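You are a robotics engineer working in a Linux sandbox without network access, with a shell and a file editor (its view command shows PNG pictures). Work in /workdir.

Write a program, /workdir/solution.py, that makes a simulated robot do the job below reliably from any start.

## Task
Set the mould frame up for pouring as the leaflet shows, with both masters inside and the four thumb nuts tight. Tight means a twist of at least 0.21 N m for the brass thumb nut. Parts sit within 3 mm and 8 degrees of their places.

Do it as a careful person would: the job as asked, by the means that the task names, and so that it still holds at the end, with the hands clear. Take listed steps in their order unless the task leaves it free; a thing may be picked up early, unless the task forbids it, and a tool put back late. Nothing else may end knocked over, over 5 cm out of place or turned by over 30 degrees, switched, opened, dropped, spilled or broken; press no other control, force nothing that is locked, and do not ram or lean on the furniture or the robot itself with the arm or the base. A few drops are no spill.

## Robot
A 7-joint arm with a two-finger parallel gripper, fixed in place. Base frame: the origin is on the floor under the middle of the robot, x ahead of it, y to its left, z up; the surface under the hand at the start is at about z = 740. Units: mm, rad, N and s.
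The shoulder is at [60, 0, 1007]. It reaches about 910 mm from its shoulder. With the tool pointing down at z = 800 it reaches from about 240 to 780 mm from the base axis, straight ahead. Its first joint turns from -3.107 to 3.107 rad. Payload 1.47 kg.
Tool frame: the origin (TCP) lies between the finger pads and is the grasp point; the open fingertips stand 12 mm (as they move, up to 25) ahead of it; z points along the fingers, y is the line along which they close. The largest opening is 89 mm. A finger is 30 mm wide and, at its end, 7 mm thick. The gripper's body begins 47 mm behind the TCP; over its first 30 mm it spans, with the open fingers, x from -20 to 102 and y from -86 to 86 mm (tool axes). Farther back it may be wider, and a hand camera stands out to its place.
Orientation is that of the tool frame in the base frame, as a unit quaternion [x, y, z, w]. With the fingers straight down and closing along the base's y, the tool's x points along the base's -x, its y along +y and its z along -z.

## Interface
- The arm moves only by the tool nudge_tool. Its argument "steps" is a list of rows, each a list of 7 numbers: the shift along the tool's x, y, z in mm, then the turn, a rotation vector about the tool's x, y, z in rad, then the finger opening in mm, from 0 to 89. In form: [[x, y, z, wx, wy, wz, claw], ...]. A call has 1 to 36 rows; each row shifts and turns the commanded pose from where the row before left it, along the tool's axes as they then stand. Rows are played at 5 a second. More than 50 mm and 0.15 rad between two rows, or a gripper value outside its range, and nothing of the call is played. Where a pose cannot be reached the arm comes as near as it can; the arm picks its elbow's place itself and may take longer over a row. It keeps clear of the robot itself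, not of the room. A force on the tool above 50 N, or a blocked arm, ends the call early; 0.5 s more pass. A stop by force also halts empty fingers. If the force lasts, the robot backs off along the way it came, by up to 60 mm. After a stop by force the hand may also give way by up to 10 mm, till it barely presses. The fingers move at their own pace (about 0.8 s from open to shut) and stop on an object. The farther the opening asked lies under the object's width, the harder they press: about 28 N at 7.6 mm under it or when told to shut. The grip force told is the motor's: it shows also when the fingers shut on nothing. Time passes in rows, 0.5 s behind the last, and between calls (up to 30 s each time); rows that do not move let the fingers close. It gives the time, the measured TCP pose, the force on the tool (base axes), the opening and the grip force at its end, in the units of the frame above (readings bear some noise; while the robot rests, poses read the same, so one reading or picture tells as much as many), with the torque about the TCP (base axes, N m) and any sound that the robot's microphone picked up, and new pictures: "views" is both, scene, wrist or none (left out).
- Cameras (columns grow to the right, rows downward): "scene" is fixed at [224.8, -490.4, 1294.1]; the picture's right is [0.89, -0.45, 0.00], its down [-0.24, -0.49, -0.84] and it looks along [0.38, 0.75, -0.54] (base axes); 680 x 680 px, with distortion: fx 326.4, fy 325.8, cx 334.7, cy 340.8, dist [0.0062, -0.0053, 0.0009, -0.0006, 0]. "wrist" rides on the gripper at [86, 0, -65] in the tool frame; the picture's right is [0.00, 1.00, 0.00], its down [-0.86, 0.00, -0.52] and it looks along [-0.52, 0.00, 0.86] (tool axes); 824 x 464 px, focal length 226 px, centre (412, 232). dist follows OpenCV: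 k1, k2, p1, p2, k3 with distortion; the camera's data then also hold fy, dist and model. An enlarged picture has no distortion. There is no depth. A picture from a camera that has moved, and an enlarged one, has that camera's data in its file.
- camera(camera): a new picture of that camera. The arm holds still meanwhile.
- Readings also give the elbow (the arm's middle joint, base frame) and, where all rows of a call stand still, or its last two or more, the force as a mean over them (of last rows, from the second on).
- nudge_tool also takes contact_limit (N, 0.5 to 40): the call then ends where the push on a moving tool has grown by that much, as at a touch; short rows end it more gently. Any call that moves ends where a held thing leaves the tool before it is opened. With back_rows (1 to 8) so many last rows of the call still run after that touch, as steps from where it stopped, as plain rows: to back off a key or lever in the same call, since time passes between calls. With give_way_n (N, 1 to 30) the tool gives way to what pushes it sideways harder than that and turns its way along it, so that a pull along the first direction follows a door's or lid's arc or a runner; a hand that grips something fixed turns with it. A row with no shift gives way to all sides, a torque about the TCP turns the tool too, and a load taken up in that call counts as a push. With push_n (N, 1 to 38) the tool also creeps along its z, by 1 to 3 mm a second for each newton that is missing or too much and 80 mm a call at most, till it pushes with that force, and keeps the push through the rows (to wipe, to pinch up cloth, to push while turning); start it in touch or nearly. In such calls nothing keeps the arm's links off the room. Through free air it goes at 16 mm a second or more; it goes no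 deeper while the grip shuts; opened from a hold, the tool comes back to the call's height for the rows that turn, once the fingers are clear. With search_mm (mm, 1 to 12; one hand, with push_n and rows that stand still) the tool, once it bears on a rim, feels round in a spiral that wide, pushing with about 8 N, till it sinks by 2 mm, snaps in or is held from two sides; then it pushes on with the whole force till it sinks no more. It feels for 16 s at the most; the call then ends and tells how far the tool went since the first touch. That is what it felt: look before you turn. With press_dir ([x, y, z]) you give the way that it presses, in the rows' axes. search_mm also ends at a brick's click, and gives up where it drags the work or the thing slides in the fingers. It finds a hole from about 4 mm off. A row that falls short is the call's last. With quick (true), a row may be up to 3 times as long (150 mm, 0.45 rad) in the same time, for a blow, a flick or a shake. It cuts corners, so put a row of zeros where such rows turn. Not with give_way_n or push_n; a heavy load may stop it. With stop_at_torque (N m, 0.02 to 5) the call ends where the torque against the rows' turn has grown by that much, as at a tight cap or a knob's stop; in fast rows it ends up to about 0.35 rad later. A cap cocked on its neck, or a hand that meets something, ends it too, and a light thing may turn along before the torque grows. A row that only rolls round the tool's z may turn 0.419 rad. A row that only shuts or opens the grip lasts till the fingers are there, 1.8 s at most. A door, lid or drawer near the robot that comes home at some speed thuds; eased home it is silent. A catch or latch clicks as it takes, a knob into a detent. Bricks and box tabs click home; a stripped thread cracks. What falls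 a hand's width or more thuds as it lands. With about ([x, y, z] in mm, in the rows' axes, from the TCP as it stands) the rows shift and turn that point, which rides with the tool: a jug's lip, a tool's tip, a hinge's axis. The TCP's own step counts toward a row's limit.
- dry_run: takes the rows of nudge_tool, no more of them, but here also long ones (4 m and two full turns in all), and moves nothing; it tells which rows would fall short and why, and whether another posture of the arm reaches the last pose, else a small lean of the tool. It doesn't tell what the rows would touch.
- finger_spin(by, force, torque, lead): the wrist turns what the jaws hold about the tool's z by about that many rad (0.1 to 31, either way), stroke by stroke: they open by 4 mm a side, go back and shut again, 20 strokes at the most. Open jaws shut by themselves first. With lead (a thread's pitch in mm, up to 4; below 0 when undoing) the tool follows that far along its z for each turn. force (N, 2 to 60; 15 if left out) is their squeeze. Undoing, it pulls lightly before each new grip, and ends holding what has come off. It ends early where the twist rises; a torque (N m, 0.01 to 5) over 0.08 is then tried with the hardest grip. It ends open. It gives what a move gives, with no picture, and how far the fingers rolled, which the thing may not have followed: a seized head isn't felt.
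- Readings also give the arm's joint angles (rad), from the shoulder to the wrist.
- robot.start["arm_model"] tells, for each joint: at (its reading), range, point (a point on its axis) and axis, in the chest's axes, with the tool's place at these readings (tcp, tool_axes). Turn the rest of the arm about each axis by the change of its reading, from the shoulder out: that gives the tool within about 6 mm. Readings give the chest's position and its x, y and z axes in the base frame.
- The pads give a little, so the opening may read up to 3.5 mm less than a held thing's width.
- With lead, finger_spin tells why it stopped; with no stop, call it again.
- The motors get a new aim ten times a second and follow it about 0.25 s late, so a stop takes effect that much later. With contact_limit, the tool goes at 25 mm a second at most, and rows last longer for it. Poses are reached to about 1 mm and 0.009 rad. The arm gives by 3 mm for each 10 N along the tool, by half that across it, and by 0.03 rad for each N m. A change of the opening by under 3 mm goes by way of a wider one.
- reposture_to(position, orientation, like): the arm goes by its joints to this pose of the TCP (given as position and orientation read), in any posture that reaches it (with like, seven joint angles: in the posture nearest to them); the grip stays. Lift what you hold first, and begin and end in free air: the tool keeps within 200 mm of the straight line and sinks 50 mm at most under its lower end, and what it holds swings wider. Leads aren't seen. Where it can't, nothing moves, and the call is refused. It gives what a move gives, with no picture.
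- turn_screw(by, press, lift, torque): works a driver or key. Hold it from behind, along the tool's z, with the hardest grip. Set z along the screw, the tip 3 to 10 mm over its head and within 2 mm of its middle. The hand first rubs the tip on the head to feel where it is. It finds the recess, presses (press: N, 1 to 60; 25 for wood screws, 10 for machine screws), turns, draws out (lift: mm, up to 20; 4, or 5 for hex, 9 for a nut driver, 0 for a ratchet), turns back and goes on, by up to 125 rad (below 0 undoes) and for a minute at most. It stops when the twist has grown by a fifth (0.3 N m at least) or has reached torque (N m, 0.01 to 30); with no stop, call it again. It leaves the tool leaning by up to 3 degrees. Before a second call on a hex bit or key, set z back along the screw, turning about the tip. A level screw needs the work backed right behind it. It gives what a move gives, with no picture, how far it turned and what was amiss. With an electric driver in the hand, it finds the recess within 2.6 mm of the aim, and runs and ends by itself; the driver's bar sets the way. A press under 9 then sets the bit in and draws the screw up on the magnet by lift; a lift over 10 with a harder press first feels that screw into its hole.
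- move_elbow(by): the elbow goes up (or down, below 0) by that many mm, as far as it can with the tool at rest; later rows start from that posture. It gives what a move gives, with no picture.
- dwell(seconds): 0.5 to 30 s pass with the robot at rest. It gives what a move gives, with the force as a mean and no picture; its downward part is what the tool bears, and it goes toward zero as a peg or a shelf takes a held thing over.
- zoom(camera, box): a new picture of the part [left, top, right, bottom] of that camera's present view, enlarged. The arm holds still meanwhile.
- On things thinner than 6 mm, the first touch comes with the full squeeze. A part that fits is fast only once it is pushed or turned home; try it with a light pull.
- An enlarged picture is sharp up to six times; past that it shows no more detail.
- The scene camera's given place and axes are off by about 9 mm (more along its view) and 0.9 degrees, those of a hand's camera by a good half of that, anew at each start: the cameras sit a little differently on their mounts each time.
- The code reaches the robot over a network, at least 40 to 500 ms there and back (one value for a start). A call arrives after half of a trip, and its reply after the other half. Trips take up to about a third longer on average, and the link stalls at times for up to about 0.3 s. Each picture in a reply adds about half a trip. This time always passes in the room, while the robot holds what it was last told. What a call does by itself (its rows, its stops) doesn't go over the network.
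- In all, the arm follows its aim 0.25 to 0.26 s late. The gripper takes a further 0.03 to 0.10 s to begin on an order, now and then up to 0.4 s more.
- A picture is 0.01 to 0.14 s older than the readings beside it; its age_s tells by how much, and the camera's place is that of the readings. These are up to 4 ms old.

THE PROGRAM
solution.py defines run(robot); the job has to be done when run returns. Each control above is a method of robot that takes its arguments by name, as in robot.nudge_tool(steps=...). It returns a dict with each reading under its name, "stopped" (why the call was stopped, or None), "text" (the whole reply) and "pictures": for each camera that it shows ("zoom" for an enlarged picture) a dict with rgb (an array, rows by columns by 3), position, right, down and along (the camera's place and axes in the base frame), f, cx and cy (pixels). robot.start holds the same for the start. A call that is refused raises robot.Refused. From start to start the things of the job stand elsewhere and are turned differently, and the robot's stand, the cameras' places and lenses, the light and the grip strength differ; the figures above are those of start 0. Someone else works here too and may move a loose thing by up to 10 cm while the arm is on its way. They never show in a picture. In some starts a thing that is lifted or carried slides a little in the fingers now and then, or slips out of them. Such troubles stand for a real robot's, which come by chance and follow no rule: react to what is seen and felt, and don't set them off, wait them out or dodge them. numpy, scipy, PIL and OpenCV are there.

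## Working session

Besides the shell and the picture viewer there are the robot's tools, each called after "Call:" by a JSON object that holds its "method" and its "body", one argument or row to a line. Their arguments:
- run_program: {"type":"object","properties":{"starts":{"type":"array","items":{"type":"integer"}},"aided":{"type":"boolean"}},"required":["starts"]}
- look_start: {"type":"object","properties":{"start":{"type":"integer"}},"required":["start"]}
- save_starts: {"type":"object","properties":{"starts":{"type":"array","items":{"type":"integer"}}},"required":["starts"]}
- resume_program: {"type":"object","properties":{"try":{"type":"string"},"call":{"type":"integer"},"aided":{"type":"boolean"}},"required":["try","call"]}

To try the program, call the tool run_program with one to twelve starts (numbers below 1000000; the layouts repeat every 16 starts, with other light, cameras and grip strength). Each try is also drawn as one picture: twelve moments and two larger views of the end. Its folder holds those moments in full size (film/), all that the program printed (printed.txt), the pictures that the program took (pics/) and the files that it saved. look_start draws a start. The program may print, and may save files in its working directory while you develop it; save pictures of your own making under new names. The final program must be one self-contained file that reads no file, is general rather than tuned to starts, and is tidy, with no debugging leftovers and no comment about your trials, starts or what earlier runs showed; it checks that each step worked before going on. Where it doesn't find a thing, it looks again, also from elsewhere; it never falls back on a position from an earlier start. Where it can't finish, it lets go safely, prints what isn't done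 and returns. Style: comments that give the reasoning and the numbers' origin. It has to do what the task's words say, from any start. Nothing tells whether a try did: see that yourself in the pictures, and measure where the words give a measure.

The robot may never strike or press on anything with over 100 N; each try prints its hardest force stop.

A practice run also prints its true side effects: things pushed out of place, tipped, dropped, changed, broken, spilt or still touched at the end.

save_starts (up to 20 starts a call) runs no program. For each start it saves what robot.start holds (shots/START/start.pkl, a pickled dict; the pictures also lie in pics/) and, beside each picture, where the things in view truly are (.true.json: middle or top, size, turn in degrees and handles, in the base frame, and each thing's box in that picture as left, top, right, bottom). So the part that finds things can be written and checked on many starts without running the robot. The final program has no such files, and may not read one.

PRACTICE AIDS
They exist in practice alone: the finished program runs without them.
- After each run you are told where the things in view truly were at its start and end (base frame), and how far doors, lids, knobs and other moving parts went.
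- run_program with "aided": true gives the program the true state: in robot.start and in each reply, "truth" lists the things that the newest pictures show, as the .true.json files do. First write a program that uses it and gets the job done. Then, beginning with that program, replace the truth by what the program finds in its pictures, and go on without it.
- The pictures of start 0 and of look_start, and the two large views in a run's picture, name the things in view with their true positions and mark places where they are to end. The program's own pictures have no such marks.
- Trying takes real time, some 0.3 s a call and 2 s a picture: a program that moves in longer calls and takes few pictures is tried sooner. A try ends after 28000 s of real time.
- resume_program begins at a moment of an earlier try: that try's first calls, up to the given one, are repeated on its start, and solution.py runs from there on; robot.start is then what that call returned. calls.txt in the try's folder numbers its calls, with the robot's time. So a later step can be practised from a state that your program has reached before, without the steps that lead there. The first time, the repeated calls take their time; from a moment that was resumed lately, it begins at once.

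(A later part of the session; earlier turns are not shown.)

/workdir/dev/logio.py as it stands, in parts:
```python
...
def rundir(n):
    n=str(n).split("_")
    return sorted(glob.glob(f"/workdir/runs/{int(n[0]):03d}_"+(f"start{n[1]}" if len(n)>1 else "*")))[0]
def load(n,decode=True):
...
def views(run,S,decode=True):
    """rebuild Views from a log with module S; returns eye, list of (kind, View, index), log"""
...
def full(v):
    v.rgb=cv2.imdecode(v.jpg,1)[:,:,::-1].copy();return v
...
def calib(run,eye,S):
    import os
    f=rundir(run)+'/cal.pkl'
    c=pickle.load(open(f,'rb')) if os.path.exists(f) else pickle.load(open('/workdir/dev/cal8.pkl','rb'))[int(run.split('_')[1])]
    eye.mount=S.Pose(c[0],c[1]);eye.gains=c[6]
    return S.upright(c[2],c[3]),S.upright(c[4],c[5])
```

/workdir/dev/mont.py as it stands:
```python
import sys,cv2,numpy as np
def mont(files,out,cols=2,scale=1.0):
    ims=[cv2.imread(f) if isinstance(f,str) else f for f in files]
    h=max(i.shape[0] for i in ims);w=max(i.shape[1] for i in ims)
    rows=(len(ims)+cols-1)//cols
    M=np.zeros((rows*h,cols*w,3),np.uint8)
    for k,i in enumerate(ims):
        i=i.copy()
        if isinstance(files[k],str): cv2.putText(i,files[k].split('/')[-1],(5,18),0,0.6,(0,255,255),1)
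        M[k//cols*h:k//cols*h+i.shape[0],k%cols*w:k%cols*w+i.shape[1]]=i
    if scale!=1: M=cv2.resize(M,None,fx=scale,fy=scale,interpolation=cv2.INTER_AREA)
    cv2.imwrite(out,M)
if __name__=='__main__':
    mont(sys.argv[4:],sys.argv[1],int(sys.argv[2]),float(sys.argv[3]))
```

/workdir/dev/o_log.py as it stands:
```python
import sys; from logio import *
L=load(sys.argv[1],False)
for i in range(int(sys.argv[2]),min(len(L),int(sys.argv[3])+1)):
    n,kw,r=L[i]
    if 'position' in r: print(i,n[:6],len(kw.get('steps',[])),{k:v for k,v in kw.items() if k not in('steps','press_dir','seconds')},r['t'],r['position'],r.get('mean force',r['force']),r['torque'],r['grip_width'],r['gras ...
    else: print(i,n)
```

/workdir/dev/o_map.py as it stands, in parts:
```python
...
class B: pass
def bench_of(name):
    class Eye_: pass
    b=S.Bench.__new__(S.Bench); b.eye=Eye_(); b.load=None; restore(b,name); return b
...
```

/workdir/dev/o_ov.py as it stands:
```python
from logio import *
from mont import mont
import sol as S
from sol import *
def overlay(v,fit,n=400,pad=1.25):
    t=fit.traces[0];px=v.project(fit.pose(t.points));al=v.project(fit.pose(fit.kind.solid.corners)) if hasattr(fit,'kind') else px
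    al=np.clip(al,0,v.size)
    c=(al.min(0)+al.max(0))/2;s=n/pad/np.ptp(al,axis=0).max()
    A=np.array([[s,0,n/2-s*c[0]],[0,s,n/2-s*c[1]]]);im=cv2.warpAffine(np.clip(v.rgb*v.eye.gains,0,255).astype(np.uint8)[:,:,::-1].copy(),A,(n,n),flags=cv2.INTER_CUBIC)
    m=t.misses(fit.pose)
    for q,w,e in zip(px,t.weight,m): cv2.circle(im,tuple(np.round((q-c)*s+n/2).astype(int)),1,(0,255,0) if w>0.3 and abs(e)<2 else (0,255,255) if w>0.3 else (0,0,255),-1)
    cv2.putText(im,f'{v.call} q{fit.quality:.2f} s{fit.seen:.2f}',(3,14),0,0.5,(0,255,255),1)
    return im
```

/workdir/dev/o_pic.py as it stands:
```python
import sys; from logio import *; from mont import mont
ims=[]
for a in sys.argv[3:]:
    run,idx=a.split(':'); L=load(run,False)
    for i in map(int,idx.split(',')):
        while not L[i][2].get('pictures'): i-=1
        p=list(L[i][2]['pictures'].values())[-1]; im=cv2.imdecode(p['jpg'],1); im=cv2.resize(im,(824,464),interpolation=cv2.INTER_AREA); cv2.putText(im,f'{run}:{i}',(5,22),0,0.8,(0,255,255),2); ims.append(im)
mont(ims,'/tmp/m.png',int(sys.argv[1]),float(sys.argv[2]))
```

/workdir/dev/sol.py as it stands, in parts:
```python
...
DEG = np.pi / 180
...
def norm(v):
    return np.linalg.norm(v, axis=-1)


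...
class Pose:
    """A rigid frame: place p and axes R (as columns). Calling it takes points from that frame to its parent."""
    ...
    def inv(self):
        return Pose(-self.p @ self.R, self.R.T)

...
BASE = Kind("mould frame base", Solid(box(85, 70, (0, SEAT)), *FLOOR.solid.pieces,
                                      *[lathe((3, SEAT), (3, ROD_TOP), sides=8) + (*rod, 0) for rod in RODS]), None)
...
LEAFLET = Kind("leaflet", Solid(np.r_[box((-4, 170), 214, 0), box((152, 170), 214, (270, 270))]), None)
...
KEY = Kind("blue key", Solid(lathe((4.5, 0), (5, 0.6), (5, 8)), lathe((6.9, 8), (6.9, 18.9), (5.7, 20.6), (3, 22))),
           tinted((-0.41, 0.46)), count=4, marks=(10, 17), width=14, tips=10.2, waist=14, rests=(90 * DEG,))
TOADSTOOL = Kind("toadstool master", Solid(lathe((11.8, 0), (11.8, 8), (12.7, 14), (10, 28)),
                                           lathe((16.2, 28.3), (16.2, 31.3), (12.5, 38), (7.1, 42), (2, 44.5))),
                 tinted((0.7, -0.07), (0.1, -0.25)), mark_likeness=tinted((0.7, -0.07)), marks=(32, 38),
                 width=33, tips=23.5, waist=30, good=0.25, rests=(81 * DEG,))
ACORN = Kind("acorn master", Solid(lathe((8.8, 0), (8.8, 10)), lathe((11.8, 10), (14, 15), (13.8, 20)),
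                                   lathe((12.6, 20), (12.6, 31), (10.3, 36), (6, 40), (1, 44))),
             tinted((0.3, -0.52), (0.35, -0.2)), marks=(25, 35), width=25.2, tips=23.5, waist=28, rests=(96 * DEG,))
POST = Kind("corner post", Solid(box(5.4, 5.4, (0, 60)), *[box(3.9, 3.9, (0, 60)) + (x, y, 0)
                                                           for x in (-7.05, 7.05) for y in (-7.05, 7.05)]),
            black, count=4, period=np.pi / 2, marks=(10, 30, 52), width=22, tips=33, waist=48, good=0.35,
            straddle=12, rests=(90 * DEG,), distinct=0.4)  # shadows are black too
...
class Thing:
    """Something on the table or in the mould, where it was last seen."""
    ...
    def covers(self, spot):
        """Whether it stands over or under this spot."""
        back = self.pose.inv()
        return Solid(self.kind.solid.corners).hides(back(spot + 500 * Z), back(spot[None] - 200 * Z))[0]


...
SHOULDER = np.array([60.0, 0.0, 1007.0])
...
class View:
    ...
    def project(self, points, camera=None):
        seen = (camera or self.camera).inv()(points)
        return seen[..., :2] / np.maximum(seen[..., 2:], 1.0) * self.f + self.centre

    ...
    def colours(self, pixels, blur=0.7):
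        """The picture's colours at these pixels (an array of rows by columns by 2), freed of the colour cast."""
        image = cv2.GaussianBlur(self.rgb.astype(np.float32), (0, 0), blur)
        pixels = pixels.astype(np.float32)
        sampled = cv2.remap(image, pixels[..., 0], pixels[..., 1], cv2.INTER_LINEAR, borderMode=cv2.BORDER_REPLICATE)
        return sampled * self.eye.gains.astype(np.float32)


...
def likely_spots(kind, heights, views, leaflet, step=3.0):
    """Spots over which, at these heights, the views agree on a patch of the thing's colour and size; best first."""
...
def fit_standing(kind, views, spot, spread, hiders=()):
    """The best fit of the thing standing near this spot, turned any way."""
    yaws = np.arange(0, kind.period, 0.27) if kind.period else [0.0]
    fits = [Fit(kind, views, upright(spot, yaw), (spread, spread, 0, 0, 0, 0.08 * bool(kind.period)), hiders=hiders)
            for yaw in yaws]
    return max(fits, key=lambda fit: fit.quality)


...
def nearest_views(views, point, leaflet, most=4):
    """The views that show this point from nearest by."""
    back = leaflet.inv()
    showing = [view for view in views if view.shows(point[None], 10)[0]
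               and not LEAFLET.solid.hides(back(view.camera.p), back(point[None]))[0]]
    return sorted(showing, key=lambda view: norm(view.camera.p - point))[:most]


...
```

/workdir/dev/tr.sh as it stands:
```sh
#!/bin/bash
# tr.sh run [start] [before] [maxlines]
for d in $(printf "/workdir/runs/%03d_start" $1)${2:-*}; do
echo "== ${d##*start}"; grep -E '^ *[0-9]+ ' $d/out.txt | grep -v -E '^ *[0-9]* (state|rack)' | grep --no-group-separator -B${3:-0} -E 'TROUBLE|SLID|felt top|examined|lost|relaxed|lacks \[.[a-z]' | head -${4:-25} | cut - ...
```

```bash
cd /workdir/dev && export OMP_NUM_THREADS=1 && python3 o_log.py 26_16 99 114 | cut -c1-220; python3 o_log.py 26_16 359 373 | cut -c1-200;  grep -E '^ *[0-9]+ ' ../runs/026_start16/out.txt | sed -n 75,110p | cut -c1-140
```

```text
99 nudge_ 5 {'contact_limit': 4} 132.2 [382.8, 116.8, 773.9] [0.4, 0.5, -0.1] [0.02, -0.01, 0.01] 27.6 0.0  
100 nudge_ 1 {} 133.1 [383.6, 117.3, 775.0] [-0.6, 0.0, -0.9] [0.0, -0.01, -0.02] 27.6 0.0  
101 nudge_ 1 {} 134.7 [383.6, 117.3, 775.0] [-0.2, -0.18, 0.14] [0.0, 0.02, -0.02] 13.8 16.5  
102 nudge_ 3 {} 136.0 [383.6, 116.7, 794.7] [-0.5, -0.3, -0.3] [0.01, -0.01, -0.01] 13.8 17.0  
103 nudge_ 5 {} 138.0 [384.3, 116.3, 897.1] [0.1, -0.7, -0.5] [0.0, -0.04, -0.03] 13.8 16.3  
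104 nudge_ 19 {} 142.5 [434.5, 325.1, 897.7] [0.6, -0.9, 0.1] [-0.04, 0.02, -0.02] 13.8 16.4  
105 dwell 0 {} 143.6 [434.3, 324.6, 897.2] [-0.15, 0.03, 0.07] [0.01, 0.0, -0.02] 13.8 16.8  
106 zoom
107 dwell 0 {} 145.1 [434.3, 324.6, 897.3] [0.2, -0.41, 0.1] [-0.02, 0.02, 0.03] 13.8 16.9  
108 zoom
109 nudge_ 5 {} 147.1 [435.1, 323.5, 814.0] [0.0, 0.2, -0.2] [0.01, 0.0, 0.01] 5.3 0.0  
110 nudge_ 1 {} 148.2 [435.0, 323.3, 813.9] [-0.13, -0.18, -0.17] [0.02, -0.01, 0.03] 20.5 0.0  
111 nudge_ 3 {} 149.5 [434.8, 324.5, 887.6] [-0.8, 0.5, 0.1] [0.01, -0.04, -0.02] 20.5 0.2  
112 nudge_ 3 {} 150.7 [422.6, 208.1, 900.2] [-1.2, -0.5, 0.2] [-0.01, -0.01, 0.0] 20.5 0.1  
113 dwell 0 {} 151.9 [422.9, 208.0, 900.1] [-0.14, 0.02, -0.04] [0.01, -0.01, 0.0] 20.5 0.1  
114 zoom
359 zoom
360 move_e 0 {'by': 150} 595.0 [584.2, 215.0, 919.8] [1.1, 1.0, 0.2] [0.02, -0.01, -0.01] 88.7 0.0  
361 nudge_ 9 {} 597.5 [686.1, 59.7, 966.0] [-0.5, 0.6, 1.4] [-0.04, -0.01, 0.0] 88.7 0.1  
362 dwell 0 {} 598.6 [686.3, 59.0, 965.9] [-0.09, -0.07, 0.33] [0.01, 0.0, -0.04] 88.7 0.1  
363 camera
364 move_e 0 {'by': 150} 600.5 [686.7, 59.2, 966.2] [0.6, -0.6, -0.6] [-0.01, 0.04, 0.0] 88.7 0.1  
365 nudge_ 12 {} 603.6 [562.7, -42.9, 964.1] [-0.1, -0.5, -0.5] [0.0, -0.03, -0.01] 88.7 0.0  
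366 dwell 0 {} 604.8 [562.9, -42.9, 964.0] [-0.06, -0.04, -0.09] [0.04, 0.01, 0.01] 88.7 0.0  
367 camera
368 nudge_ 7 {} 607.1 [358.5, 176.7, 963.1] [0.4, -1.3, -0.1] [-0.01, 0.0, -0.03] 88.7 0.0  
369 dwell 0 {} 608.3 [358.7, 176.6, 963.5] [0.33, 0.16, -0.21] [-0.02, 0.0, 0.0] 88.7 0.0  
370 camera
371 move_e 0 {'by': 150} 609.9 [358.8, 176.3, 963.8] [-0.4, 0.0, 0.3] [-0.02, -0.01, 0.01] 88.7 0.1  
372 nudge_ 7 {} 611.4 [264.7, 263.1, 963.9] [0.5, -0.6, 0.2] [-0.03, -0.04, -0.01] 88.7 0.1  
373 nudge_ 1 {} 612.2 [265.2, 262.9, 963.9] [0.27, -0.09, -0.38] [0.02, 0.0, 0.02] 88.7 0.0  
 397 rack 0.63 [-44.  -6.   0.] 132.0
 400 rack 0.67 [0. 0. 0.] 132.0
 403    examined corner post [262. 145. 740.] [226.2 117.7 751. ] 90 0.26 0.53
 403 survey lacks ['blue key'] 21
 421 rack 0.51 [-21. -33.   0.] 132.0
 424 rack 0.59 [2. 0. 0.] 132.0
 424 survey lacks ['blue key'] 21
 427    examined blue key [810.  65. 740.] [789.1  85.8 751. ] 0 1.0 0.32
 430    examined blue key [534. -50. 740.] [538.3 -49.3 746.9] 90 0.94 1.0
 430 state 1 t 709.4
 434 blue key [549. -49. 747.] seen [-0.7 -0.1  0. ] 0.88 1.0 tilt 36 54 gap 25.0
 438    width 13.5 [-0.1 -0.1  0. ] [-0.5  0.1 -0.6] 16.3
 444    hold [ 0.07  0.16 -0.15] [ 1.96  0.17 -0.4 ] -8.0 0.83 0.79 
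 450    set down 90 [549.2 -53.  749.1] [ 0.2 -2.8  2.3] False
 456 blue key [549. -53. 747.] seen [-0.4  0.2  0. ] 0.87 1.0 tilt 36 54 gap 25.0
 460    width 13.6 [-0.  -0.2 -0.1] [-0.1  0.4 -0. ] 16.8
 465    hold [ 0.2   0.09 -0.03] [ 1.98  0.1  -0.25] -8.0 0.82 0.78 
 471    set down 90 [549.4 -51.2 744.8] [ 0.5 -1.2 -2. ] False
 471 TROUBLE a blue key has left the fingers |  5.4
 476 TROUBLE the arm fell short of a pose |  88.6
 482 TROUBLE the arm fell short of a pose |  88.6
```

```bash
cd /workdir/dev && export OMP_NUM_THREADS=1 && python3 - <<'E'
from logio import *
L=load('26_16',False)
for i in list(range(114,135,3))+list(range(168,200,4))+list(range(330,376))+list(range(470,484)):
    n,kw,r=L[i]
    if 'position' in r and n!='dwell': print(i,n[:6],r['position'],np.round(r['joint angles'],2),[k for k in r if 'reach' in k or 'short' in k])
print(L[372][2]['text'][-700:])
E
```

```text
117 nudge_ [422.9, 208.0, 900.1] [ 0.26 -0.18  0.18  2.48  0.36  0.72 -1.2 ] []
176 nudge_ [429.3, 290.4, 794.4] [ 0.46  0.21  0.2   2.43 -1.15  0.31  1.69] []
184 nudge_ [536.7, -49.9, 777.1] [-0.04  0.31  0.1   2.42  1.25 -0.06 -1.21] []
188 nudge_ [525.2, -48.1, 790.3] [ 2.15 -0.83 -2.29  2.73  0.12 -1.11 -0.72] []
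192 nudge_ [525.3, -49.2, 768.5] [ 2.26 -0.92 -2.35  2.68  0.19 -1.22 -0.7 ] []
196 nudge_ [524.4, -49.7, 891.3] [ 1.79 -0.3  -1.8   2.84  0.31 -0.76 -0.44] []
330 nudge_ [524.9, -50.1, 769.1] [ 2.26 -0.84 -2.45  2.7   0.01 -1.12 -0.62] []
331 nudge_ [524.9, -50.1, 769.1] [ 2.26 -0.84 -2.45  2.7   0.01 -1.12 -0.62] []
332 nudge_ [524.4, -48.8, 887.1] [ 1.89 -0.22 -2.05  2.85 -0.04 -0.73 -0.23] []
333 nudge_ [525.0, -50.0, 889.2] [ 1.87 -0.21 -2.04  2.85 -0.06 -0.72 -0.22] []
334 nudge_ [525.0, -50.0, 889.2] [ 1.87 -0.21 -2.04  2.85 -0.06 -0.72 -0.22] []
335 nudge_ [207.3, 492.1, 963.4] [ 2.29  0.32 -1.13  1.86  0.31  1.17 -2.93] []
338 nudge_ [286.0, 366.0, 963.7] [ 2.55  0.85 -1.87  2.12  0.81  1.41  1.52] []
339 nudge_ [294.7, 352.1, 962.8] [ 2.55  0.84 -1.89  2.15  0.8   1.4   2.06] []
342 move_e [295.0, 352.4, 963.2] [ 2.96  0.32 -2.07  2.2   0.32  1.12  2.44] ['out of reach, approached as far as the arm can']
343 nudge_ [413.4, 233.3, 965.8] [ 2.56  0.32 -2.07  2.19  0.31  1.13  2.24] []
346 move_e [413.0, 233.3, 966.1] [ 2.73  0.26 -2.21  2.2   0.22  1.11  2.32] ['out of reach, approached as far as the arm can']
347 nudge_ [535.7, 112.2, 965.8] [ 2.41 -0.12 -2.14  1.96 -0.1   1.12  2.78] []
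350 nudge_ [683.5, 21.7, 964.3] [ 2.68 -0.67 -2.39  1.28 -0.45  1.37  2.94] []
353 nudge_ [629.0, 218.1, 921.7] [ 3.06 -0.9  -2.18  1.12 -0.81  1.66  2.73] []
356 move_e [628.9, 218.2, 921.8] [ 3.06 -0.9  -2.18  1.12 -0.81  1.66  2.73] ['out of reach, approached as far as the arm can']
357 nudge_ [584.0, 215.2, 920.2] [ 2.9  -0.78 -2.09  1.41 -0.76  1.57  2.81] []
360 move_e [584.2, 215.0, 919.8] [ 3.02 -0.67 -2.32  1.42 -0.6   1.49  2.72] ['out of reach, approached as far as the arm can']
361 nudge_ [686.1, 59.7, 966.0] [ 2.6  -0.84 -2.04  1.22 -0.73  1.48  1.27] []
364 move_e [686.7, 59.2, 966.2] [ 3.   -0.6  -2.79  1.25 -0.2   1.33  1.02] ['out of reach, approached as far as the arm can']
365 nudge_ [562.7, -42.9, 964.1] [ 2.14 -0.19 -2.16  1.91 -0.18  1.12 -0.74] []
368 nudge_ [358.5, 176.7, 963.1] [ 2.6   0.72 -2.24  2.42  0.57  1.27 -0.76] []
371 move_e [358.8, 176.3, 963.8] [ 3.03  0.49 -2.57  2.44  0.29  1.14 -0.51] ['out of reach, approached as far as the arm can']
372 nudge_ [264.7, 263.1, 963.9] [ 3.05  0.73 -2.31  2.46  0.55  1.27 -0.39] ['out of reach, approached as far as the arm can']
373 nudge_ [265.2, 262.9, 963.9] [ 3.05  0.73 -2.31  2.46  0.55  1.27 -0.39] []
374 move_e [265.2, 262.9, 963.9] [ 3.05  0.73 -2.31  2.46  0.55  1.27 -0.39] ['out of reach, approached as far as the arm can']
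375 nudge_ [265.2, 262.9, 963.9] [ 3.05  0.73 -2.31  2.46  0.55  1.27 -0.39] []
470 nudge_ [524.8, -51.9, 773.4] [ 2.87 -0.26 -3.03  2.54  2.92  0.59 -3.07] ['out of reach, approached as far as the arm can']
471 nudge_ [525.1, -51.7, 767.4] [ 2.87 -0.28 -3.03  2.53  2.91  0.61 -3.07] []
472 nudge_ [524.9, -51.8, 767.3] [ 2.86 -0.28 -3.03  2.54  2.91  0.62 -3.07] []
473 nudge_ [523.9, -48.3, 887.9] [ 2.8   0.09 -2.9   2.53  2.79  0.26 -2.84] []
474 nudge_ [525.0, -50.9, 888.1] [ 2.81  0.09 -2.9   2.53  2.73  0.27 -2.79] []
475 nudge_ [525.1, -51.0, 888.2] [ 2.8   0.08 -2.9   2.52  2.72  0.27 -2.78] []
476 nudge_ [309.7, 321.0, 941.9] [ 2.39  1.78 -2.09  2.35  1.34  1.79 -2.77] ['out of reach, approached as far as the arm can']
477 nudge_ [309.7, 320.6, 941.6] [ 2.39  1.78 -2.09  2.35  1.34  1.79 -2.77] []
478 move_e [309.7, 320.7, 941.6] [ 2.39  1.78 -2.09  2.35  1.34  1.79 -2.77] ['out of reach, approached as far as the arm can']
479 nudge_ [309.7, 320.6, 941.6] [ 2.39  1.78 -2.09  2.35  1.34  1.79 -2.77] []
480 nudge_ [309.7, 320.6, 941.6] [ 2.39  1.78 -2.09  2.35  1.34  1.79 -2.77] []
481 move_e [309.7, 320.6, 941.6] [ 2.39  1.78 -2.09  2.35  1.34  1.79 -2.77] ['out of reach, approached as far as the arm can']
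482 nudge_ [309.7, 320.6, 941.6] [ 2.39  1.78 -2.09  2.35  1.34  1.79 -2.77] ['out of reach, approached as far as the arm can']
483 move_e [309.7, 320.6, 941.6] [ 2.39  1.78 -2.09  2.35  1.34  1.79 -2.77] ['out of reach, approached as far as the arm can']
t: 611.4
position: [264.7, 263.1, 963.9]
orientation: [0.919, 0.395, 0.001, 0.0]
force: [0.5, -0.6, 0.2]
torque: [-0.03, -0.04, -0.01]
grip_width: 88.7
grasp_force: 0.1
joint angles: [3.051, 0.731, -2.309, 2.461, 0.545, 1.271, -0.393]
elbow: [-105.5, 53.7, 1249.3]
out of reach, approached as far as the arm can: row 4 (row 4: the arm would meet the robot's body; short by 42.0 mm and 0.0 rad)
joints allow a turn about the tool's z of: [0.0, -2.618]
chest position: [-0.1, -0.0, 1007.1]
chest axes: [[1.0, 0.0001, 0.0], [-0.0001, 1.0, 0.0], [0.0, 0.0, 1.0]]
```

```bash
cd /workdir/dev && export OMP_NUM_THREADS=1 && timeout 300 python3 fitio.py 3 400 26_19:609,636,692 && cp /tmp/m.png /tmp/m1.png && python3 o_pic.py 2 0.7 26_19:609,632
```

```text
26_19 609 refit NUT [1.98 2.32 0.  ] 0.31 was [1.99 2.32 0.  ] 0.28
26_19 636 refit NUT [0.92 1.53 0.  ] 0.33 was [0.96 1.54 0.  ] 0.31
26_19 692 refit NUT [0.9  1.92 0.  ] 0.36 was [0.91 1.93 0.  ] 0.36
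```

View /tmp/m1.png

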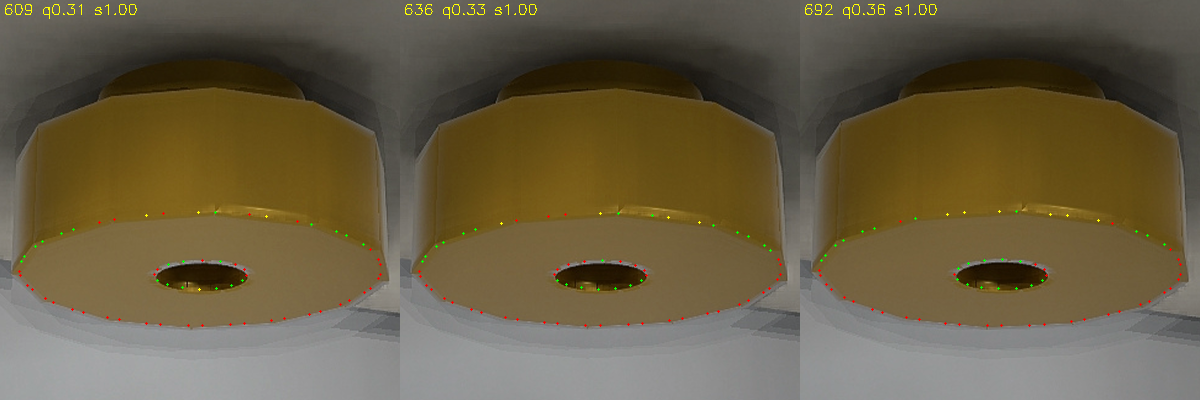

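View /tmp/m.png

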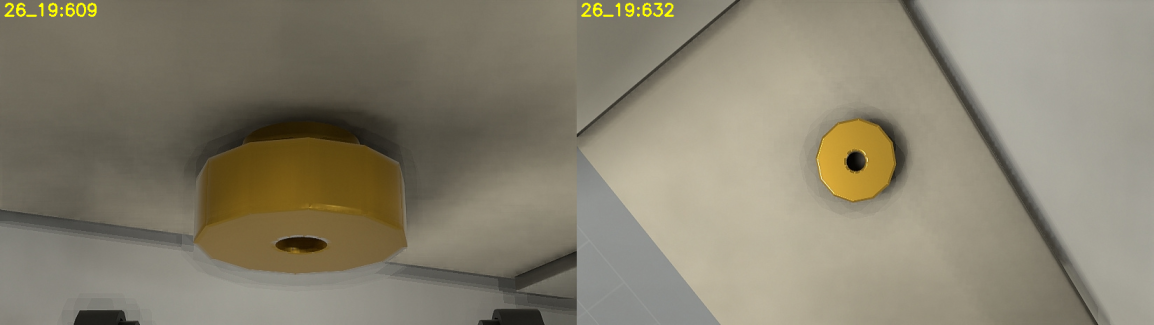

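```bash
cd /workdir/dev && export OMP_NUM_THREADS=1
python3 o_pic.py 2 0.8 26_23:222,257,290,568; cp /tmp/m.png /tmp/m1.png; python3 o_map.py 26_23; grep -n "" o_ov.py | head -30; sed -n 1,60p logio.py
```

```text
26_23 base in leaflet [-121.4    -4.42    0.64] leaf [407.6  500.22 740.  ] 47.314271129991184 base yaw -46.74544230013451
1:from logio import *
2:from mont import mont
3:import sol as S
4:from sol import *
5:def overlay(v,fit,n=400,pad=1.25):
6:    t=fit.traces[0];px=v.project(fit.pose(t.points));al=v.project(fit.pose(fit.kind.solid.corners)) if hasattr(fit,'kind') else px
7:    al=np.clip(al,0,v.size)
8:    c=(al.min(0)+al.max(0))/2;s=n/pad/np.ptp(al,axis=0).max()
9:    A=np.array([[s,0,n/2-s*c[0]],[0,s,n/2-s*c[1]]]);im=cv2.warpAffine(np.clip(v.rgb*v.eye.gains,0,255).astype(np.uint8)[:,:,::-1].copy(),A,(n,n),flags=cv2.INTER_CUBIC)
10:    m=t.misses(fit.pose)
11:    for q,w,e in zip(px,t.weight,m): cv2.circle(im,tuple(np.round((q-c)*s+n/2).astype(int)),1,(0,255,0) if w>0.3 and abs(e)<2 else (0,255,255) if w>0.3 else (0,0,255),-1)
12:    cv2.putText(im,f'{v.call} q{fit.quality:.2f} s{fit.seen:.2f}',(3,14),0,0.5,(0,255,255),1)
13:    return im
import pickle,cv2,glob,numpy as np
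from scipy.spatial.transform import Rotation as Rot
np.set_printoptions(precision=2,suppress=True,linewidth=200)
def rundir(n):
    n=str(n).split("_")
    return sorted(glob.glob(f"/workdir/runs/{int(n[0]):03d}_"+(f"start{n[1]}" if len(n)>1 else "*")))[0]
def load(n,decode=True):
    f=open(rundir(n)+'/log.pkl','rb');L=[]
    while True:
        try: e=pickle.load(f)
        except (EOFError,pickle.UnpicklingError): break
        if decode:
            for v in e[2].get('pictures',{}).values(): dec(v)
        L.append(e)
    return L
def dec(v):
    if 'rgb' not in v: v['rgb']=cv2.imdecode(v['jpg'],1)[:,:,::-1].copy()
    return v
def views(run,S,decode=True):
    """rebuild Views from a log with module S; returns eye, list of (kind, View, index), log"""
    L=load(run,decode)
    class Rb: start=L[0][2]
    dec(L[0][2]['pictures']['wrist'])
    arm=S.Arm(Rb);eye=S.Eye(arm);V=[]
    for i,(n,kw,r) in enumerate(L[1:],1):
        if 'position' in r: arm.note(r)
        for k,p in r.get('pictures',{}).items():
            if k=='wrist' or kw.get('camera')=='wrist':
                if 'rgb' not in p: p['rgb']=L[0][2]['pictures']['wrist']['rgb']
                v=eye.view(p);v.kind=k;v.call=i;v.truth=r.get('truth');v.jpg=p['jpg'];V.append(v)
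    return eye,V,L
def full(v):
    v.rgb=cv2.imdecode(v.jpg,1)[:,:,::-1].copy();return v
def bgr(v): return v.rgb[:,:,::-1].copy()
def calib(run,eye,S):
    import os
    f=rundir(run)+'/cal.pkl'
    c=pickle.load(open(f,'rb')) if os.path.exists(f) else pickle.load(open('/workdir/dev/cal8.pkl','rb'))[int(run.split('_')[1])]
    eye.mount=S.Pose(c[0],c[1]);eye.gains=c[6]
    return S.upright(c[2],c[3]),S.upright(c[4],c[5])
```

View /tmp/m1.png

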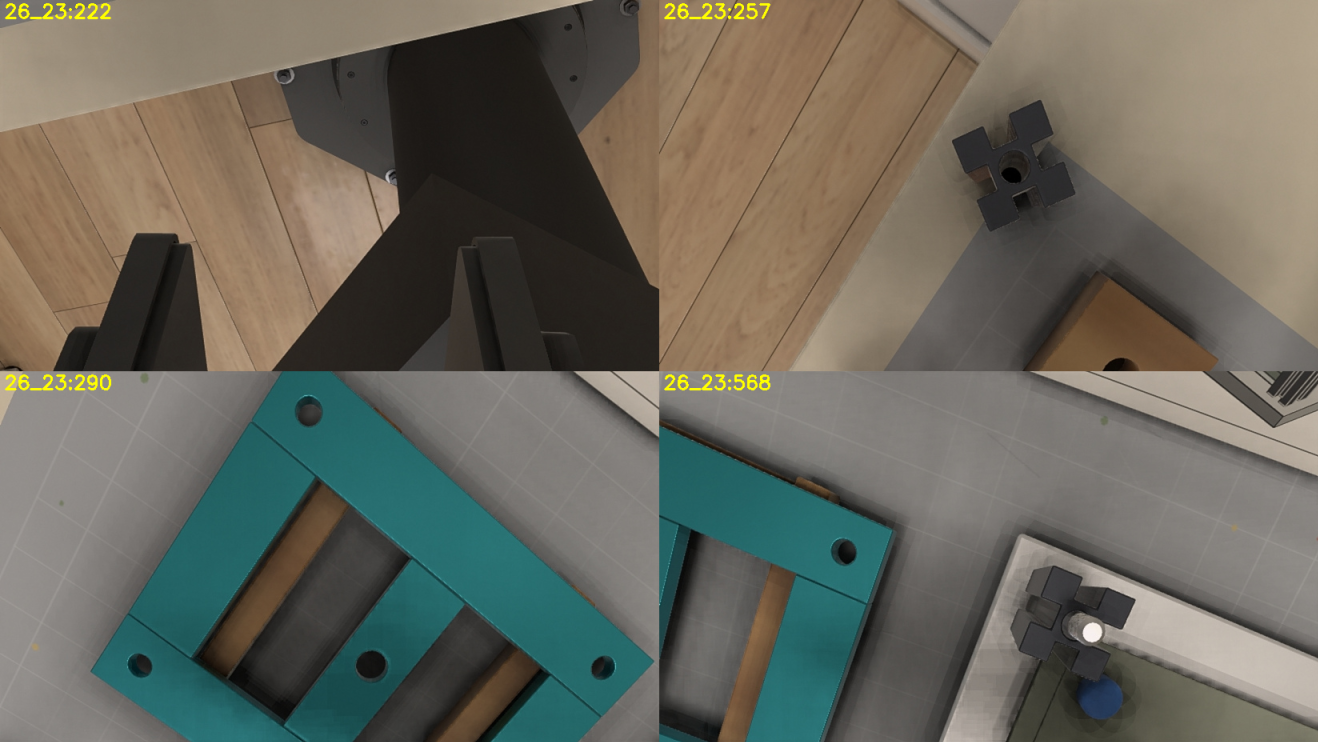

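View /tmp/m.png

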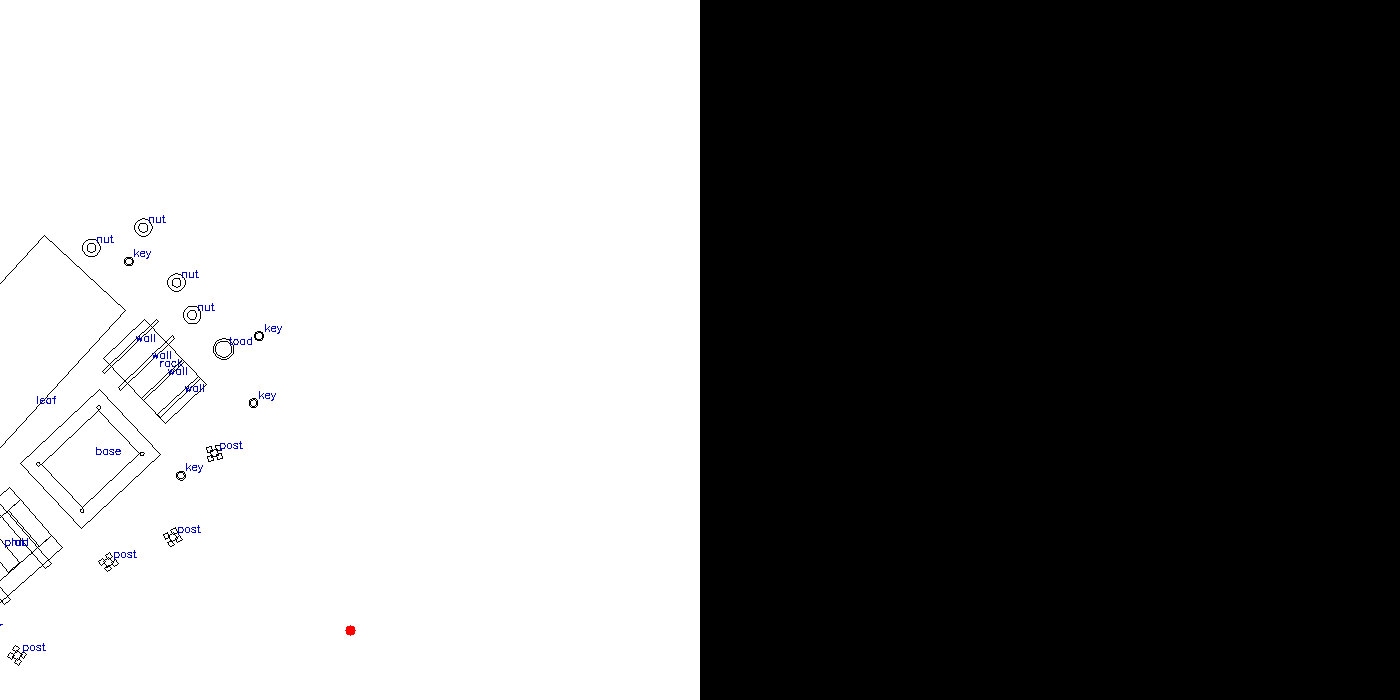

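```bash
cd /workdir && ls runs/026_start23 | head -20 | tr '\n' ' '; ls shots | tr '\n' ' '; ls shots/0 shots/0/pics; ls -d runs/*/cal.pkl | wc -l; du -sh runs; df -h /workdir | tail -1; python3 - <<'E'
import json
d=json.load(open('/workdir/shots/0/pics/000_scene.true.json'))
print(type(d), d if isinstance(d,dict) and len(str(d))<300 else str(d)[:500])
E
ls -d runs/*/cal.pkl | cut -d/ -f2 | tr '\n' ' '
```

```text
cal.pkl calls.txt film film.png fits.pkl log.pkl out.txt pics printed.txt solution.py state116.pkl state142.pkl state166.pkl state194.pkl state218.pkl state290.pkl state314.pkl state339.pkl state361.pkl state430.pkl 0 1 10 11 12 13 14 15 2 3 4 5 6 7 8 9 shots/0:
pics
start.pkl

shots/0/pics:
000_scene.json
000_scene.png
000_scene.true.json
000_wrist.json
000_wrist.png
000_wrist.true.json
35
2.2G	runs
/dev/vda        252G  3.7G   78G   5% /
<class 'dict'> {'time_s': 0.0, 'things': [{'name': 'mould frame base', 'centre': [435.0, 274.0, 788.0], 'size': [170.0, 140.0, 97.0], 'yaw': -53.0, 'tilt': 0, 'foot_top_z': [740.0, 837.0], 'box': [246, 316, 321, 378]}, {'name': 'toadstool master', 'centre': [262.0, 209.0, 762.0], 'size': [33.0, 33.0, 45.0], 'yaw': -45.0, 'tilt': 0, 'foot_top_z': [740.0, 785.0], 'box': [221, 372, 234, 389]}, {'name': 'acorn master', 'centre': [318.0, 188.0, 762.0], 'size': [28.0, 28.0, 44.0], 'yaw': 17.0, 'tilt': 0, 'foot_top_z
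009_start1 010_start0 010_start5 011_start4 012_start4 016_start0 016_start1 016_start2 017_start3 017_start5 017_start6 017_start7 018_start10 018_start11 018_start8 018_start9 019_start12 019_start13 019_start14 019_start15 021_start11 021_start12 021_start15 021_start9 024_start12 025_start12 026_start16 026_start17 026_start18 026_start19 026_start20 026_start21 026_start22 026_start23 026_start26 
```

```bash
cd /workdir/dev && export OMP_NUM_THREADS=1 && cat > survio.py <<'E'
from o_ov import *
import json,os,sys
NAMES={'blue register key':KEY,'slotted corner post':POST,'toadstool master':TOADSTOOL,'acorn master':ACORN}
def truth(start):
    d=json.load(open(f'/workdir/shots/{start%16}/pics/000_scene.true.json'))['things']
    return [(NAMES[t['name']],np.array([*t['centre'][:2],740.]),t['yaw']*DEG) for t in d if t['name'] in NAMES]
def first_survey(run):
    eye,V,L=views(run,S,False); base,leaf=calib(run,eye,S)
    r=[int(l.split()[0]) for l in open(rundir(run)+'/out.txt') if ' rack ' in l][0]
    W=[full(v) for v in V if v.kind=='wrist' and v.call<r][-5:]
    return eye,W,base,leaf
def all_runs(lo=16):
    out=[]
    for d in sorted(glob.glob('/workdir/runs/*/cal.pkl')):
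        n,s=d.split('/')[-2].split('_start')
        if int(n)>=lo and int(n) not in(20,22,23,24,25) and os.path.exists(d[:-7]+'out.txt') and 'survey lacks' in open(d[:-7]+'out.txt').read(400): out.append(f'{int(n)}_{s}')
    return out
E
cat > o_post.py <<'E'
from survio import *
for run in all_runs()[int(sys.argv[1])::2]:
    eye,W,base,leaf=first_survey(run); T=[p for k,p,y in truth(int(run.split('_')[1])) if k is POST]
    c=pickle.load(open(rundir(run)+'/cal.pkl','rb')); K={k.name:k for k in vars(S).values() if isinstance(k,Kind)}
    things=[Thing(K[n],Pose(p,R)) for n,p,R in c[7] if K[n] is not POST]+[Thing(BASE,base),Thing(LEAFLET,leaf)]
    out=[]
    for spot in likely_spots(POST,POST.marks,W,leaf)[:14]:
        near=nearest_views(W,spot+Z*30,leaf)
        if not near or any(t.covers(spot) for t in things): continue
        f=fit_standing(POST,near,spot,2.5,[(t.kind.solid,t.pose) for t in things if norm((t.middle-spot)[:2])<t.kind.radius+130])
        pts=f.pose([(0,0,z) for z in (10,20,30,40,50)])
        dark=max(np.median(v.colours(v.project(pts[None])).mean(2)) for v in near)
        d=min(norm(f.pose.p-p) for p in T)
        out.append(f"{'T' if d<4 else 'n' if d<15 else '-'}{f.quality:.2f}/{len(near)}/{dark:.0f}")
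    print(run,len(T),*out,flush=True)
E
(timeout 500 python3 o_post.py 0 > /tmp/a0.txt & timeout 500 python3 o_post.py 1 > /tmp/a1.txt; wait); sort /tmp/a0.txt /tmp/a1.txt
```

```text
16_0 4 T0.82/3/71 T0.69/4/62 T0.71/2/22 -0.40/1/60 T0.81/3/38 -0.14/1/50 -0.33/1/29 -0.14/1/29 -0.08/2/121 -0.17/4/138 -0.12/3/104 -0.10/4/143
16_1 4 T0.85/2/47 T0.76/3/55 T0.86/3/58 T0.84/4/53 -0.67/1/59 -0.47/1/62
16_2 4 T0.60/4/40 T0.78/3/73 T0.69/3/86 n0.47/2/83 -0.21/2/161 -0.12/2/127
17_3 4 T0.79/3/45 T0.64/4/53 T0.79/4/54 T0.72/3/90 -0.32/1/67 -0.36/2/40 -0.43/1/60 -0.19/3/150 -0.08/4/158
17_5 4 T0.83/2/37 T0.92/3/52 T0.93/2/43 T0.89/3/72 -0.51/1/66
17_6 4 T0.80/3/37 T0.74/2/50 T0.88/3/57 T0.80/3/72 -0.43/1/57 -0.24/3/132
17_7 4 T0.75/2/74 n0.59/2/35 T0.75/3/59 T0.58/2/53 -0.41/1/57 -0.33/1/54 -0.20/2/146 -0.04/2/122 -0.18/3/111 -0.16/3/93
18_10 4 T0.86/3/55 T0.81/3/43 T0.68/3/65 T0.63/4/50 -0.45/1/36 -0.85/1/56 -0.18/3/148 -0.19/3/94
18_11 4 T0.87/2/68 T0.93/3/58 T0.95/3/49 T0.84/3/69 -0.16/1/54 -0.37/1/31 -0.14/1/31 -0.15/2/139 -0.23/2/146 -0.13/2/122
18_8 4 T0.82/4/39 T0.77/3/24 T0.83/3/67 T0.87/4/58 -0.23/2/132 -0.20/3/117 -0.08/3/145
18_9 4 T0.93/3/41 T0.78/3/33 T0.81/2/41 T0.85/2/50 -0.35/1/38 -0.22/1/59 -0.37/1/65
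19_12 4 T0.85/3/59 T0.90/3/46 T0.86/3/57 T0.89/4/77 -0.12/2/130 -0.18/3/148 -0.08/3/130 -0.14/3/131
19_13 4 T0.89/3/38 T0.88/3/50 T0.84/4/20 T0.60/2/33 -0.45/1/54 -0.12/2/121 -0.12/3/102 -0.29/4/94 -0.10/3/127 -0.15/3/93
19_14 4 T0.92/2/39 T0.91/3/42 T0.88/3/35 T0.83/3/42 -0.50/1/59 -0.12/2/124 -0.26/2/95 -0.19/3/131 -0.18/3/122
19_15 4 T0.82/3/34 T0.75/3/59 T0.64/3/64 T0.48/4/40 -0.12/2/126
21_11 4 T0.89/4/43 T0.92/2/63 T0.93/3/47 T0.73/3/75 -0.17/1/57 -0.39/1/32 -0.15/2/135 -0.23/2/138 -0.14/1/33 -0.15/2/128
21_12 4 T0.88/3/55 T0.87/3/51 T0.89/3/41 T0.88/3/86 -0.14/2/125 -0.21/3/143 -0.11/3/124 -0.03/2/117
21_15 4 T0.78/3/36 T0.66/3/65 T0.72/3/62 T0.56/4/35 -0.22/2/134
21_9 4 T0.80/3/34 T0.92/3/36 T0.89/2/43 T0.86/2/51 -0.37/1/37 -0.29/1/59 -0.17/2/145
26_16 4 T0.81/3/83 T0.72/3/33 T0.72/4/61 -0.35/1/56 T0.79/3/44 -0.10/1/29 -0.34/1/29 -0.17/2/108 -0.14/1/48 -0.18/3/107 -0.17/3/90 -0.17/3/126 -0.27/3/102
26_17 4 T0.81/3/52 T0.90/3/56 T0.80/2/45 T0.85/4/56 -0.60/1/34
26_18 4 T0.88/2/36 T0.86/3/58 T0.69/3/76 T0.56/2/115 n0.49/2/71 -0.22/2/149
26_19 4 T0.93/3/54 T0.81/4/52 T0.84/3/73 T0.93/4/56 -0.34/1/58 -0.14/2/128 -0.40/1/62
26_20 4 T0.96/2/56 T0.75/3/52 T0.62/3/54 -0.46/1/56 T0.82/4/41
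26_21 4 T0.89/3/54 T0.90/3/42 T0.92/3/39 T0.79/3/67 -0.50/1/53 -0.31/1/61 -0.16/2/132 -0.19/4/147 -0.22/3/126 -0.20/3/128 -0.22/3/104
26_22 4 T0.94/3/61 T0.90/2/52 T0.87/3/33 T0.90/3/76 -0.52/1/63 -0.18/3/126
26_23 4 T0.83/2/84 T0.84/3/50 T0.66/2/58 -0.37/1/61 T0.81/2/32 T0.89/2/33 -0.10/2/113 -0.18/3/166 -0.15/3/111
26_26 4 T0.84/3/53 T0.78/4/48 T0.82/3/40 T0.73/3/52 -0.70/1/56 -0.46/1/54 -0.17/3/125
```

```bash
cd /workdir && dev/tr.sh 26 17 2 30; dev/tr.sh 26 20 2 20; grep -h examined runs/025_start12/out.txt | cut -c1-120; cd dev; python3 - <<'E'
from logio import *
import os
for d in sorted(glob.glob('/workdir/runs/0[12]*/log.pkl')):
    n,s=d.split('/')[-2].split('_start')
    if int(n)<11: continue
    L=load(f'{int(n)}_{s}',False); t0=None; k=0
    for i,(nm,kw,r) in enumerate(L):
        if 'position' not in r: continue
        c=kw['steps'][-1][6] if 'steps' in kw else None
        if t0 is None and r['grasp_force']>8: t0=(r['t'],r['position'],r['grip_width'],c); k+=1
        elif t0 and r['grasp_force']<3:
            if (c is None or c==t0[3]) and nm!='finger_spin': print(n,s,'call',i,'grasp no',k,'w',t0[2],'after',round(pt-t0[0],1),'-',round(r['t']-t0[0],1),'s',np.round(np.array(r['position'])-t0[1]))
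            t0=None
        pt=r['t']
E
```

```text
== 17
  96    width 13.7 [-0.1  0.1  0.2] [0.4 0.5 0.1] 20.7
 101    base [-0.25 -0.4   0.  ] 2 0.94 0.72
 103 TROUBLE a blue key has left the fingers |  5.1
 128 survey lacks ['blue key'] 21
 150 survey lacks ['blue key'] 21
 153    examined blue key [380. 375. 764.] [378.9 375.7 776.6] 1 0.97 1.0
 240    sits [ 0.12 -0.86  0.07] 0.1 0.97 0.92
 244 acorn master [404.  98. 740.] seen [0. 0. 0.] 0.0 1.0 tilt 0 0 gap 25.0
 244 TROUBLE a acorn master is not where it was |  39.0
 273    examined acorn master [336. 165. 740.] [335.  165.4 762. ] 0 0.94 0.96
 362    width 22.2 [ 0.  -0.1 -0.1] [-0.4  1.  -0.5] 23.4
 367    base [-0.01 -0.55  0.  ] 1 0.89 0.37
 369    hold [-0.11 -0.14  0.  ] [ -0.25  -0.12 -17.19] 1.0 0.49 0.98 SLID
 386 corner post [ 90. 397. 740.] seen [-0.   0.3  0. ] 1.0 1.0 tilt 0 0 gap 23.3
 390    width 21.9 [-0.2  0.2  0.2] [ 0.3 -1.3  0.8] 22.7
 392 TROUBLE the arm was stopped on its way up: stopped in row 5: the held thing left the tool; the commanded pose is now the measured one | stopped i
 420    examined corner post [ 91. 395. 740.] [ 88.8 397.3 770. ] 0 0.77 1.0
 427    width 22.1 [ 0.2 -0.  -0.1] [0.  0.2 0.2] 22.3
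 432    base [-0.21 -0.11  0.  ] 2 0.98 0.57
 434    hold [-0.93 -0.13 -0.13] [ 0.1  -0.17 -2.06] 5.0 0.73 1.0 SLID
 531    width 4.8 [0.1 0.  0.1] [-0.5  0.8 -0.9] 25.9
 536    base [-0.38 -0.18  0.  ] 2 1.0 0.36
 538    hold [-0.14 -0.05 -0.07] [ 0.11 -0.   -2.58] 7.0 0.86 0.98 SLID
 565    base [ 0.23 -0.01  0.  ] -1 1.0 0.68
 565    sits [-1.3  -0.49  2.44] 2.4 0.74 0.79
 568    felt top [0.2 0.5 0.4] [0.2 0.  1.9] True
== 20
 185    width 23.9 [ 0.1 -0.1  0.3] [ 0.4  0.2 -0.6] 27.2
 191    base [-0.45  0.06  0.  ] 1 0.99 0.74
 193    hold [-1.04  0.17 -0.18] [-0.14  0.09 -1.62] -1.0 0.59 0.82 SLID
 262    width 22.0 [-0.1  0.2 -0.2] [0.7 0.3 0. ] 22.4
 267    base [-0.43 -0.05  0.  ] 0 0.98 0.37
 269    hold [-1.04  0.1  -0.15] [ 0.17  0.1  -2.47] 1.0 0.71 1.0 SLID
 289    width 21.8 [-0.1 -0.1  0.2] [-0.3  0.6 -0.7] 27.8
 294    base [-0.39  0.05  0.  ] -1 0.96 0.58
 296    hold [-0.41  0.06 -0.09] [ 0.46  0.07 -1.61] -2.0 0.72 1.0 SLID
 460 thumb nut [ 336. -403.  740.] seen [0.3 0.9 0. ] 0.7 1.0 tilt 0 0 gap 25.0
 463    width 27.7 [-0.1  0.1 -0.2] [-0.5 -0.1  0.1] 23.0
 466 TROUBLE the arm was stopped on its way: stopped in row 16: the held thing left the tool; the commanded pose is now the measured one | stopped in 
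 489    examined thumb nut [ 376. -171.  740.] [ 374.1 -170.9  746.7] 0 0.67 1.0
  58    examined corner post [526.  16. 740.] [537.9  -4.6 751. ] 90 0.67 0.94
  82    examined corner post [551. -27. 740.] [537.7  -5.3 751. ] 90 0.68 0.96
 158    examined acorn master [441. 279. 740.] [441.4 278.  762. ] 0 0.93 0.97
 183    examined acorn master [441. 279. 740.] [441.4 278.1 762. ] 0 0.95 1.0
 277    examined toadstool master [279. 240. 740.] [293.9 236.6 755.1] 81 0.79 1.0
 280    examined funnel [169. 397. 740.] [180.7 398.3 753.6] 69 0.9 1.0
 283    examined acorn master [564. 122. 740.] [564.  127.5 753.5] 96 0.89 1.0
018 11 call 187 grasp no 4 w 13.5 after 3.6 - 6.2 s [-226.  184.  120.]
021 11 call 313 grasp no 7 w 21.7 after 1.1 - 2.7 s [  0.  -1. 121.]
026 16 call 109 grasp no 2 w 13.8 after 10.4 - 12.4 s [ 52. 206.  39.]
026 16 call 466 grasp no 13 w 13.6 after 14.9 - 17.1 s [ 0.  2. 36.]
026 17 call 99 grasp no 2 w 13.7 after 3.0 - 6.2 s [-161.  386.  123.]
026 17 call 392 grasp no 10 w 21.9 after 1.2 - 3.2 s [  0.  -1. 120.]
026 20 call 466 grasp no 16 w 27.7 after 2.8 - 6.5 s [ 56. 325. 122.]
026 23 call 884 grasp no 21 w 28.2 after 0.0 - 1.3 s [ 0. -0. 20.]
```

```bash
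cd /workdir/dev && export OMP_NUM_THREADS=1
python3 - <<'E'
from o_map import *
b=bench_of('019_start14/cal.pkl'); B=b.leaflet.pose.inv()
print('leaf',b.leaflet.pose.p,b.leaflet.pose.yaw/DEG,'shoulder',B(SHOULDER))
for t in b.loose:
    if B(t.pose.p)[1]<-150: print(t.kind.name,t.pose.p,B(t.pose.p),round(norm((t.pose.p-SHOULDER)[:2])))
eye,V,L=views('19_14',S,False); calib('19_14',eye,S)
print(L[0][2]['arm_model'])
E
python3 o_pic.py 2 0.9 19_14:46,58
```

```text
leaf [591.71 391.26 740.  ] 44.390160804122836 shoulder [-653.66   92.36  267.  ]
blue key [767.34 123.2  740.  ] [ -62.02 -314.42    0.  ] 718
blue key [869.11 311.82 740.  ] [ 142.65 -250.82    0.  ] 867
thumb nut [666.17  86.22 740.  ] [-160.18 -270.06    0.  ] 612
thumb nut [610.   123.37 740.  ] [-174.34 -204.22    0.  ] 564
thumb nut [886.1  232.09 740.  ] [  99.02 -319.67    0.  ] 858
acorn master [555.8   96.37 740.  ] [-231.95 -185.61    0.  ] 505
{'at': [1.50395, -0.66288, -1.20899, 2.12424, -0.63268, 1.33989, -2.59443], 'range': [[-3.05433, 3.05433], [-2.02458, 2.05949], [-3.05433, 3.05433], [-0.05236, 3.15905], [-3.05433, 3.05433], [-1.65806, 3.10669], [-3.05433, 3.05433]], 'point': [[60.0, 0.0, 0.0], [60.0, 0.0, 0.0], [47.9, -179.9, 231.0], [97.9, -168.6, 242.4], [418.7, -26.8, 224.8], [418.7, -26.8, 224.8], [483.6, 12.7, 127.8]], 'axis': [[0.0, 0.0, 1.0], [-0.9978, 0.0668, 0.0], [-0.0411, -0.614, 0.7882], [-0.3039, 0.7592, 0.5755], [0.8313, 0.5064, -0.229], [-0.5203, 0.854, -0.0001], [-0.0001, -0.0002, -1.0]], 'slides': [False, False, False, False, False, False, False], 'tcp': [483.6, 12.7, -22.0], 'tool_axes': [[-1.0, 0.0001, 0.0001], [0.0001, 1.0, -0.0002], [-0.0001, -0.0002, -1.0]]}
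```

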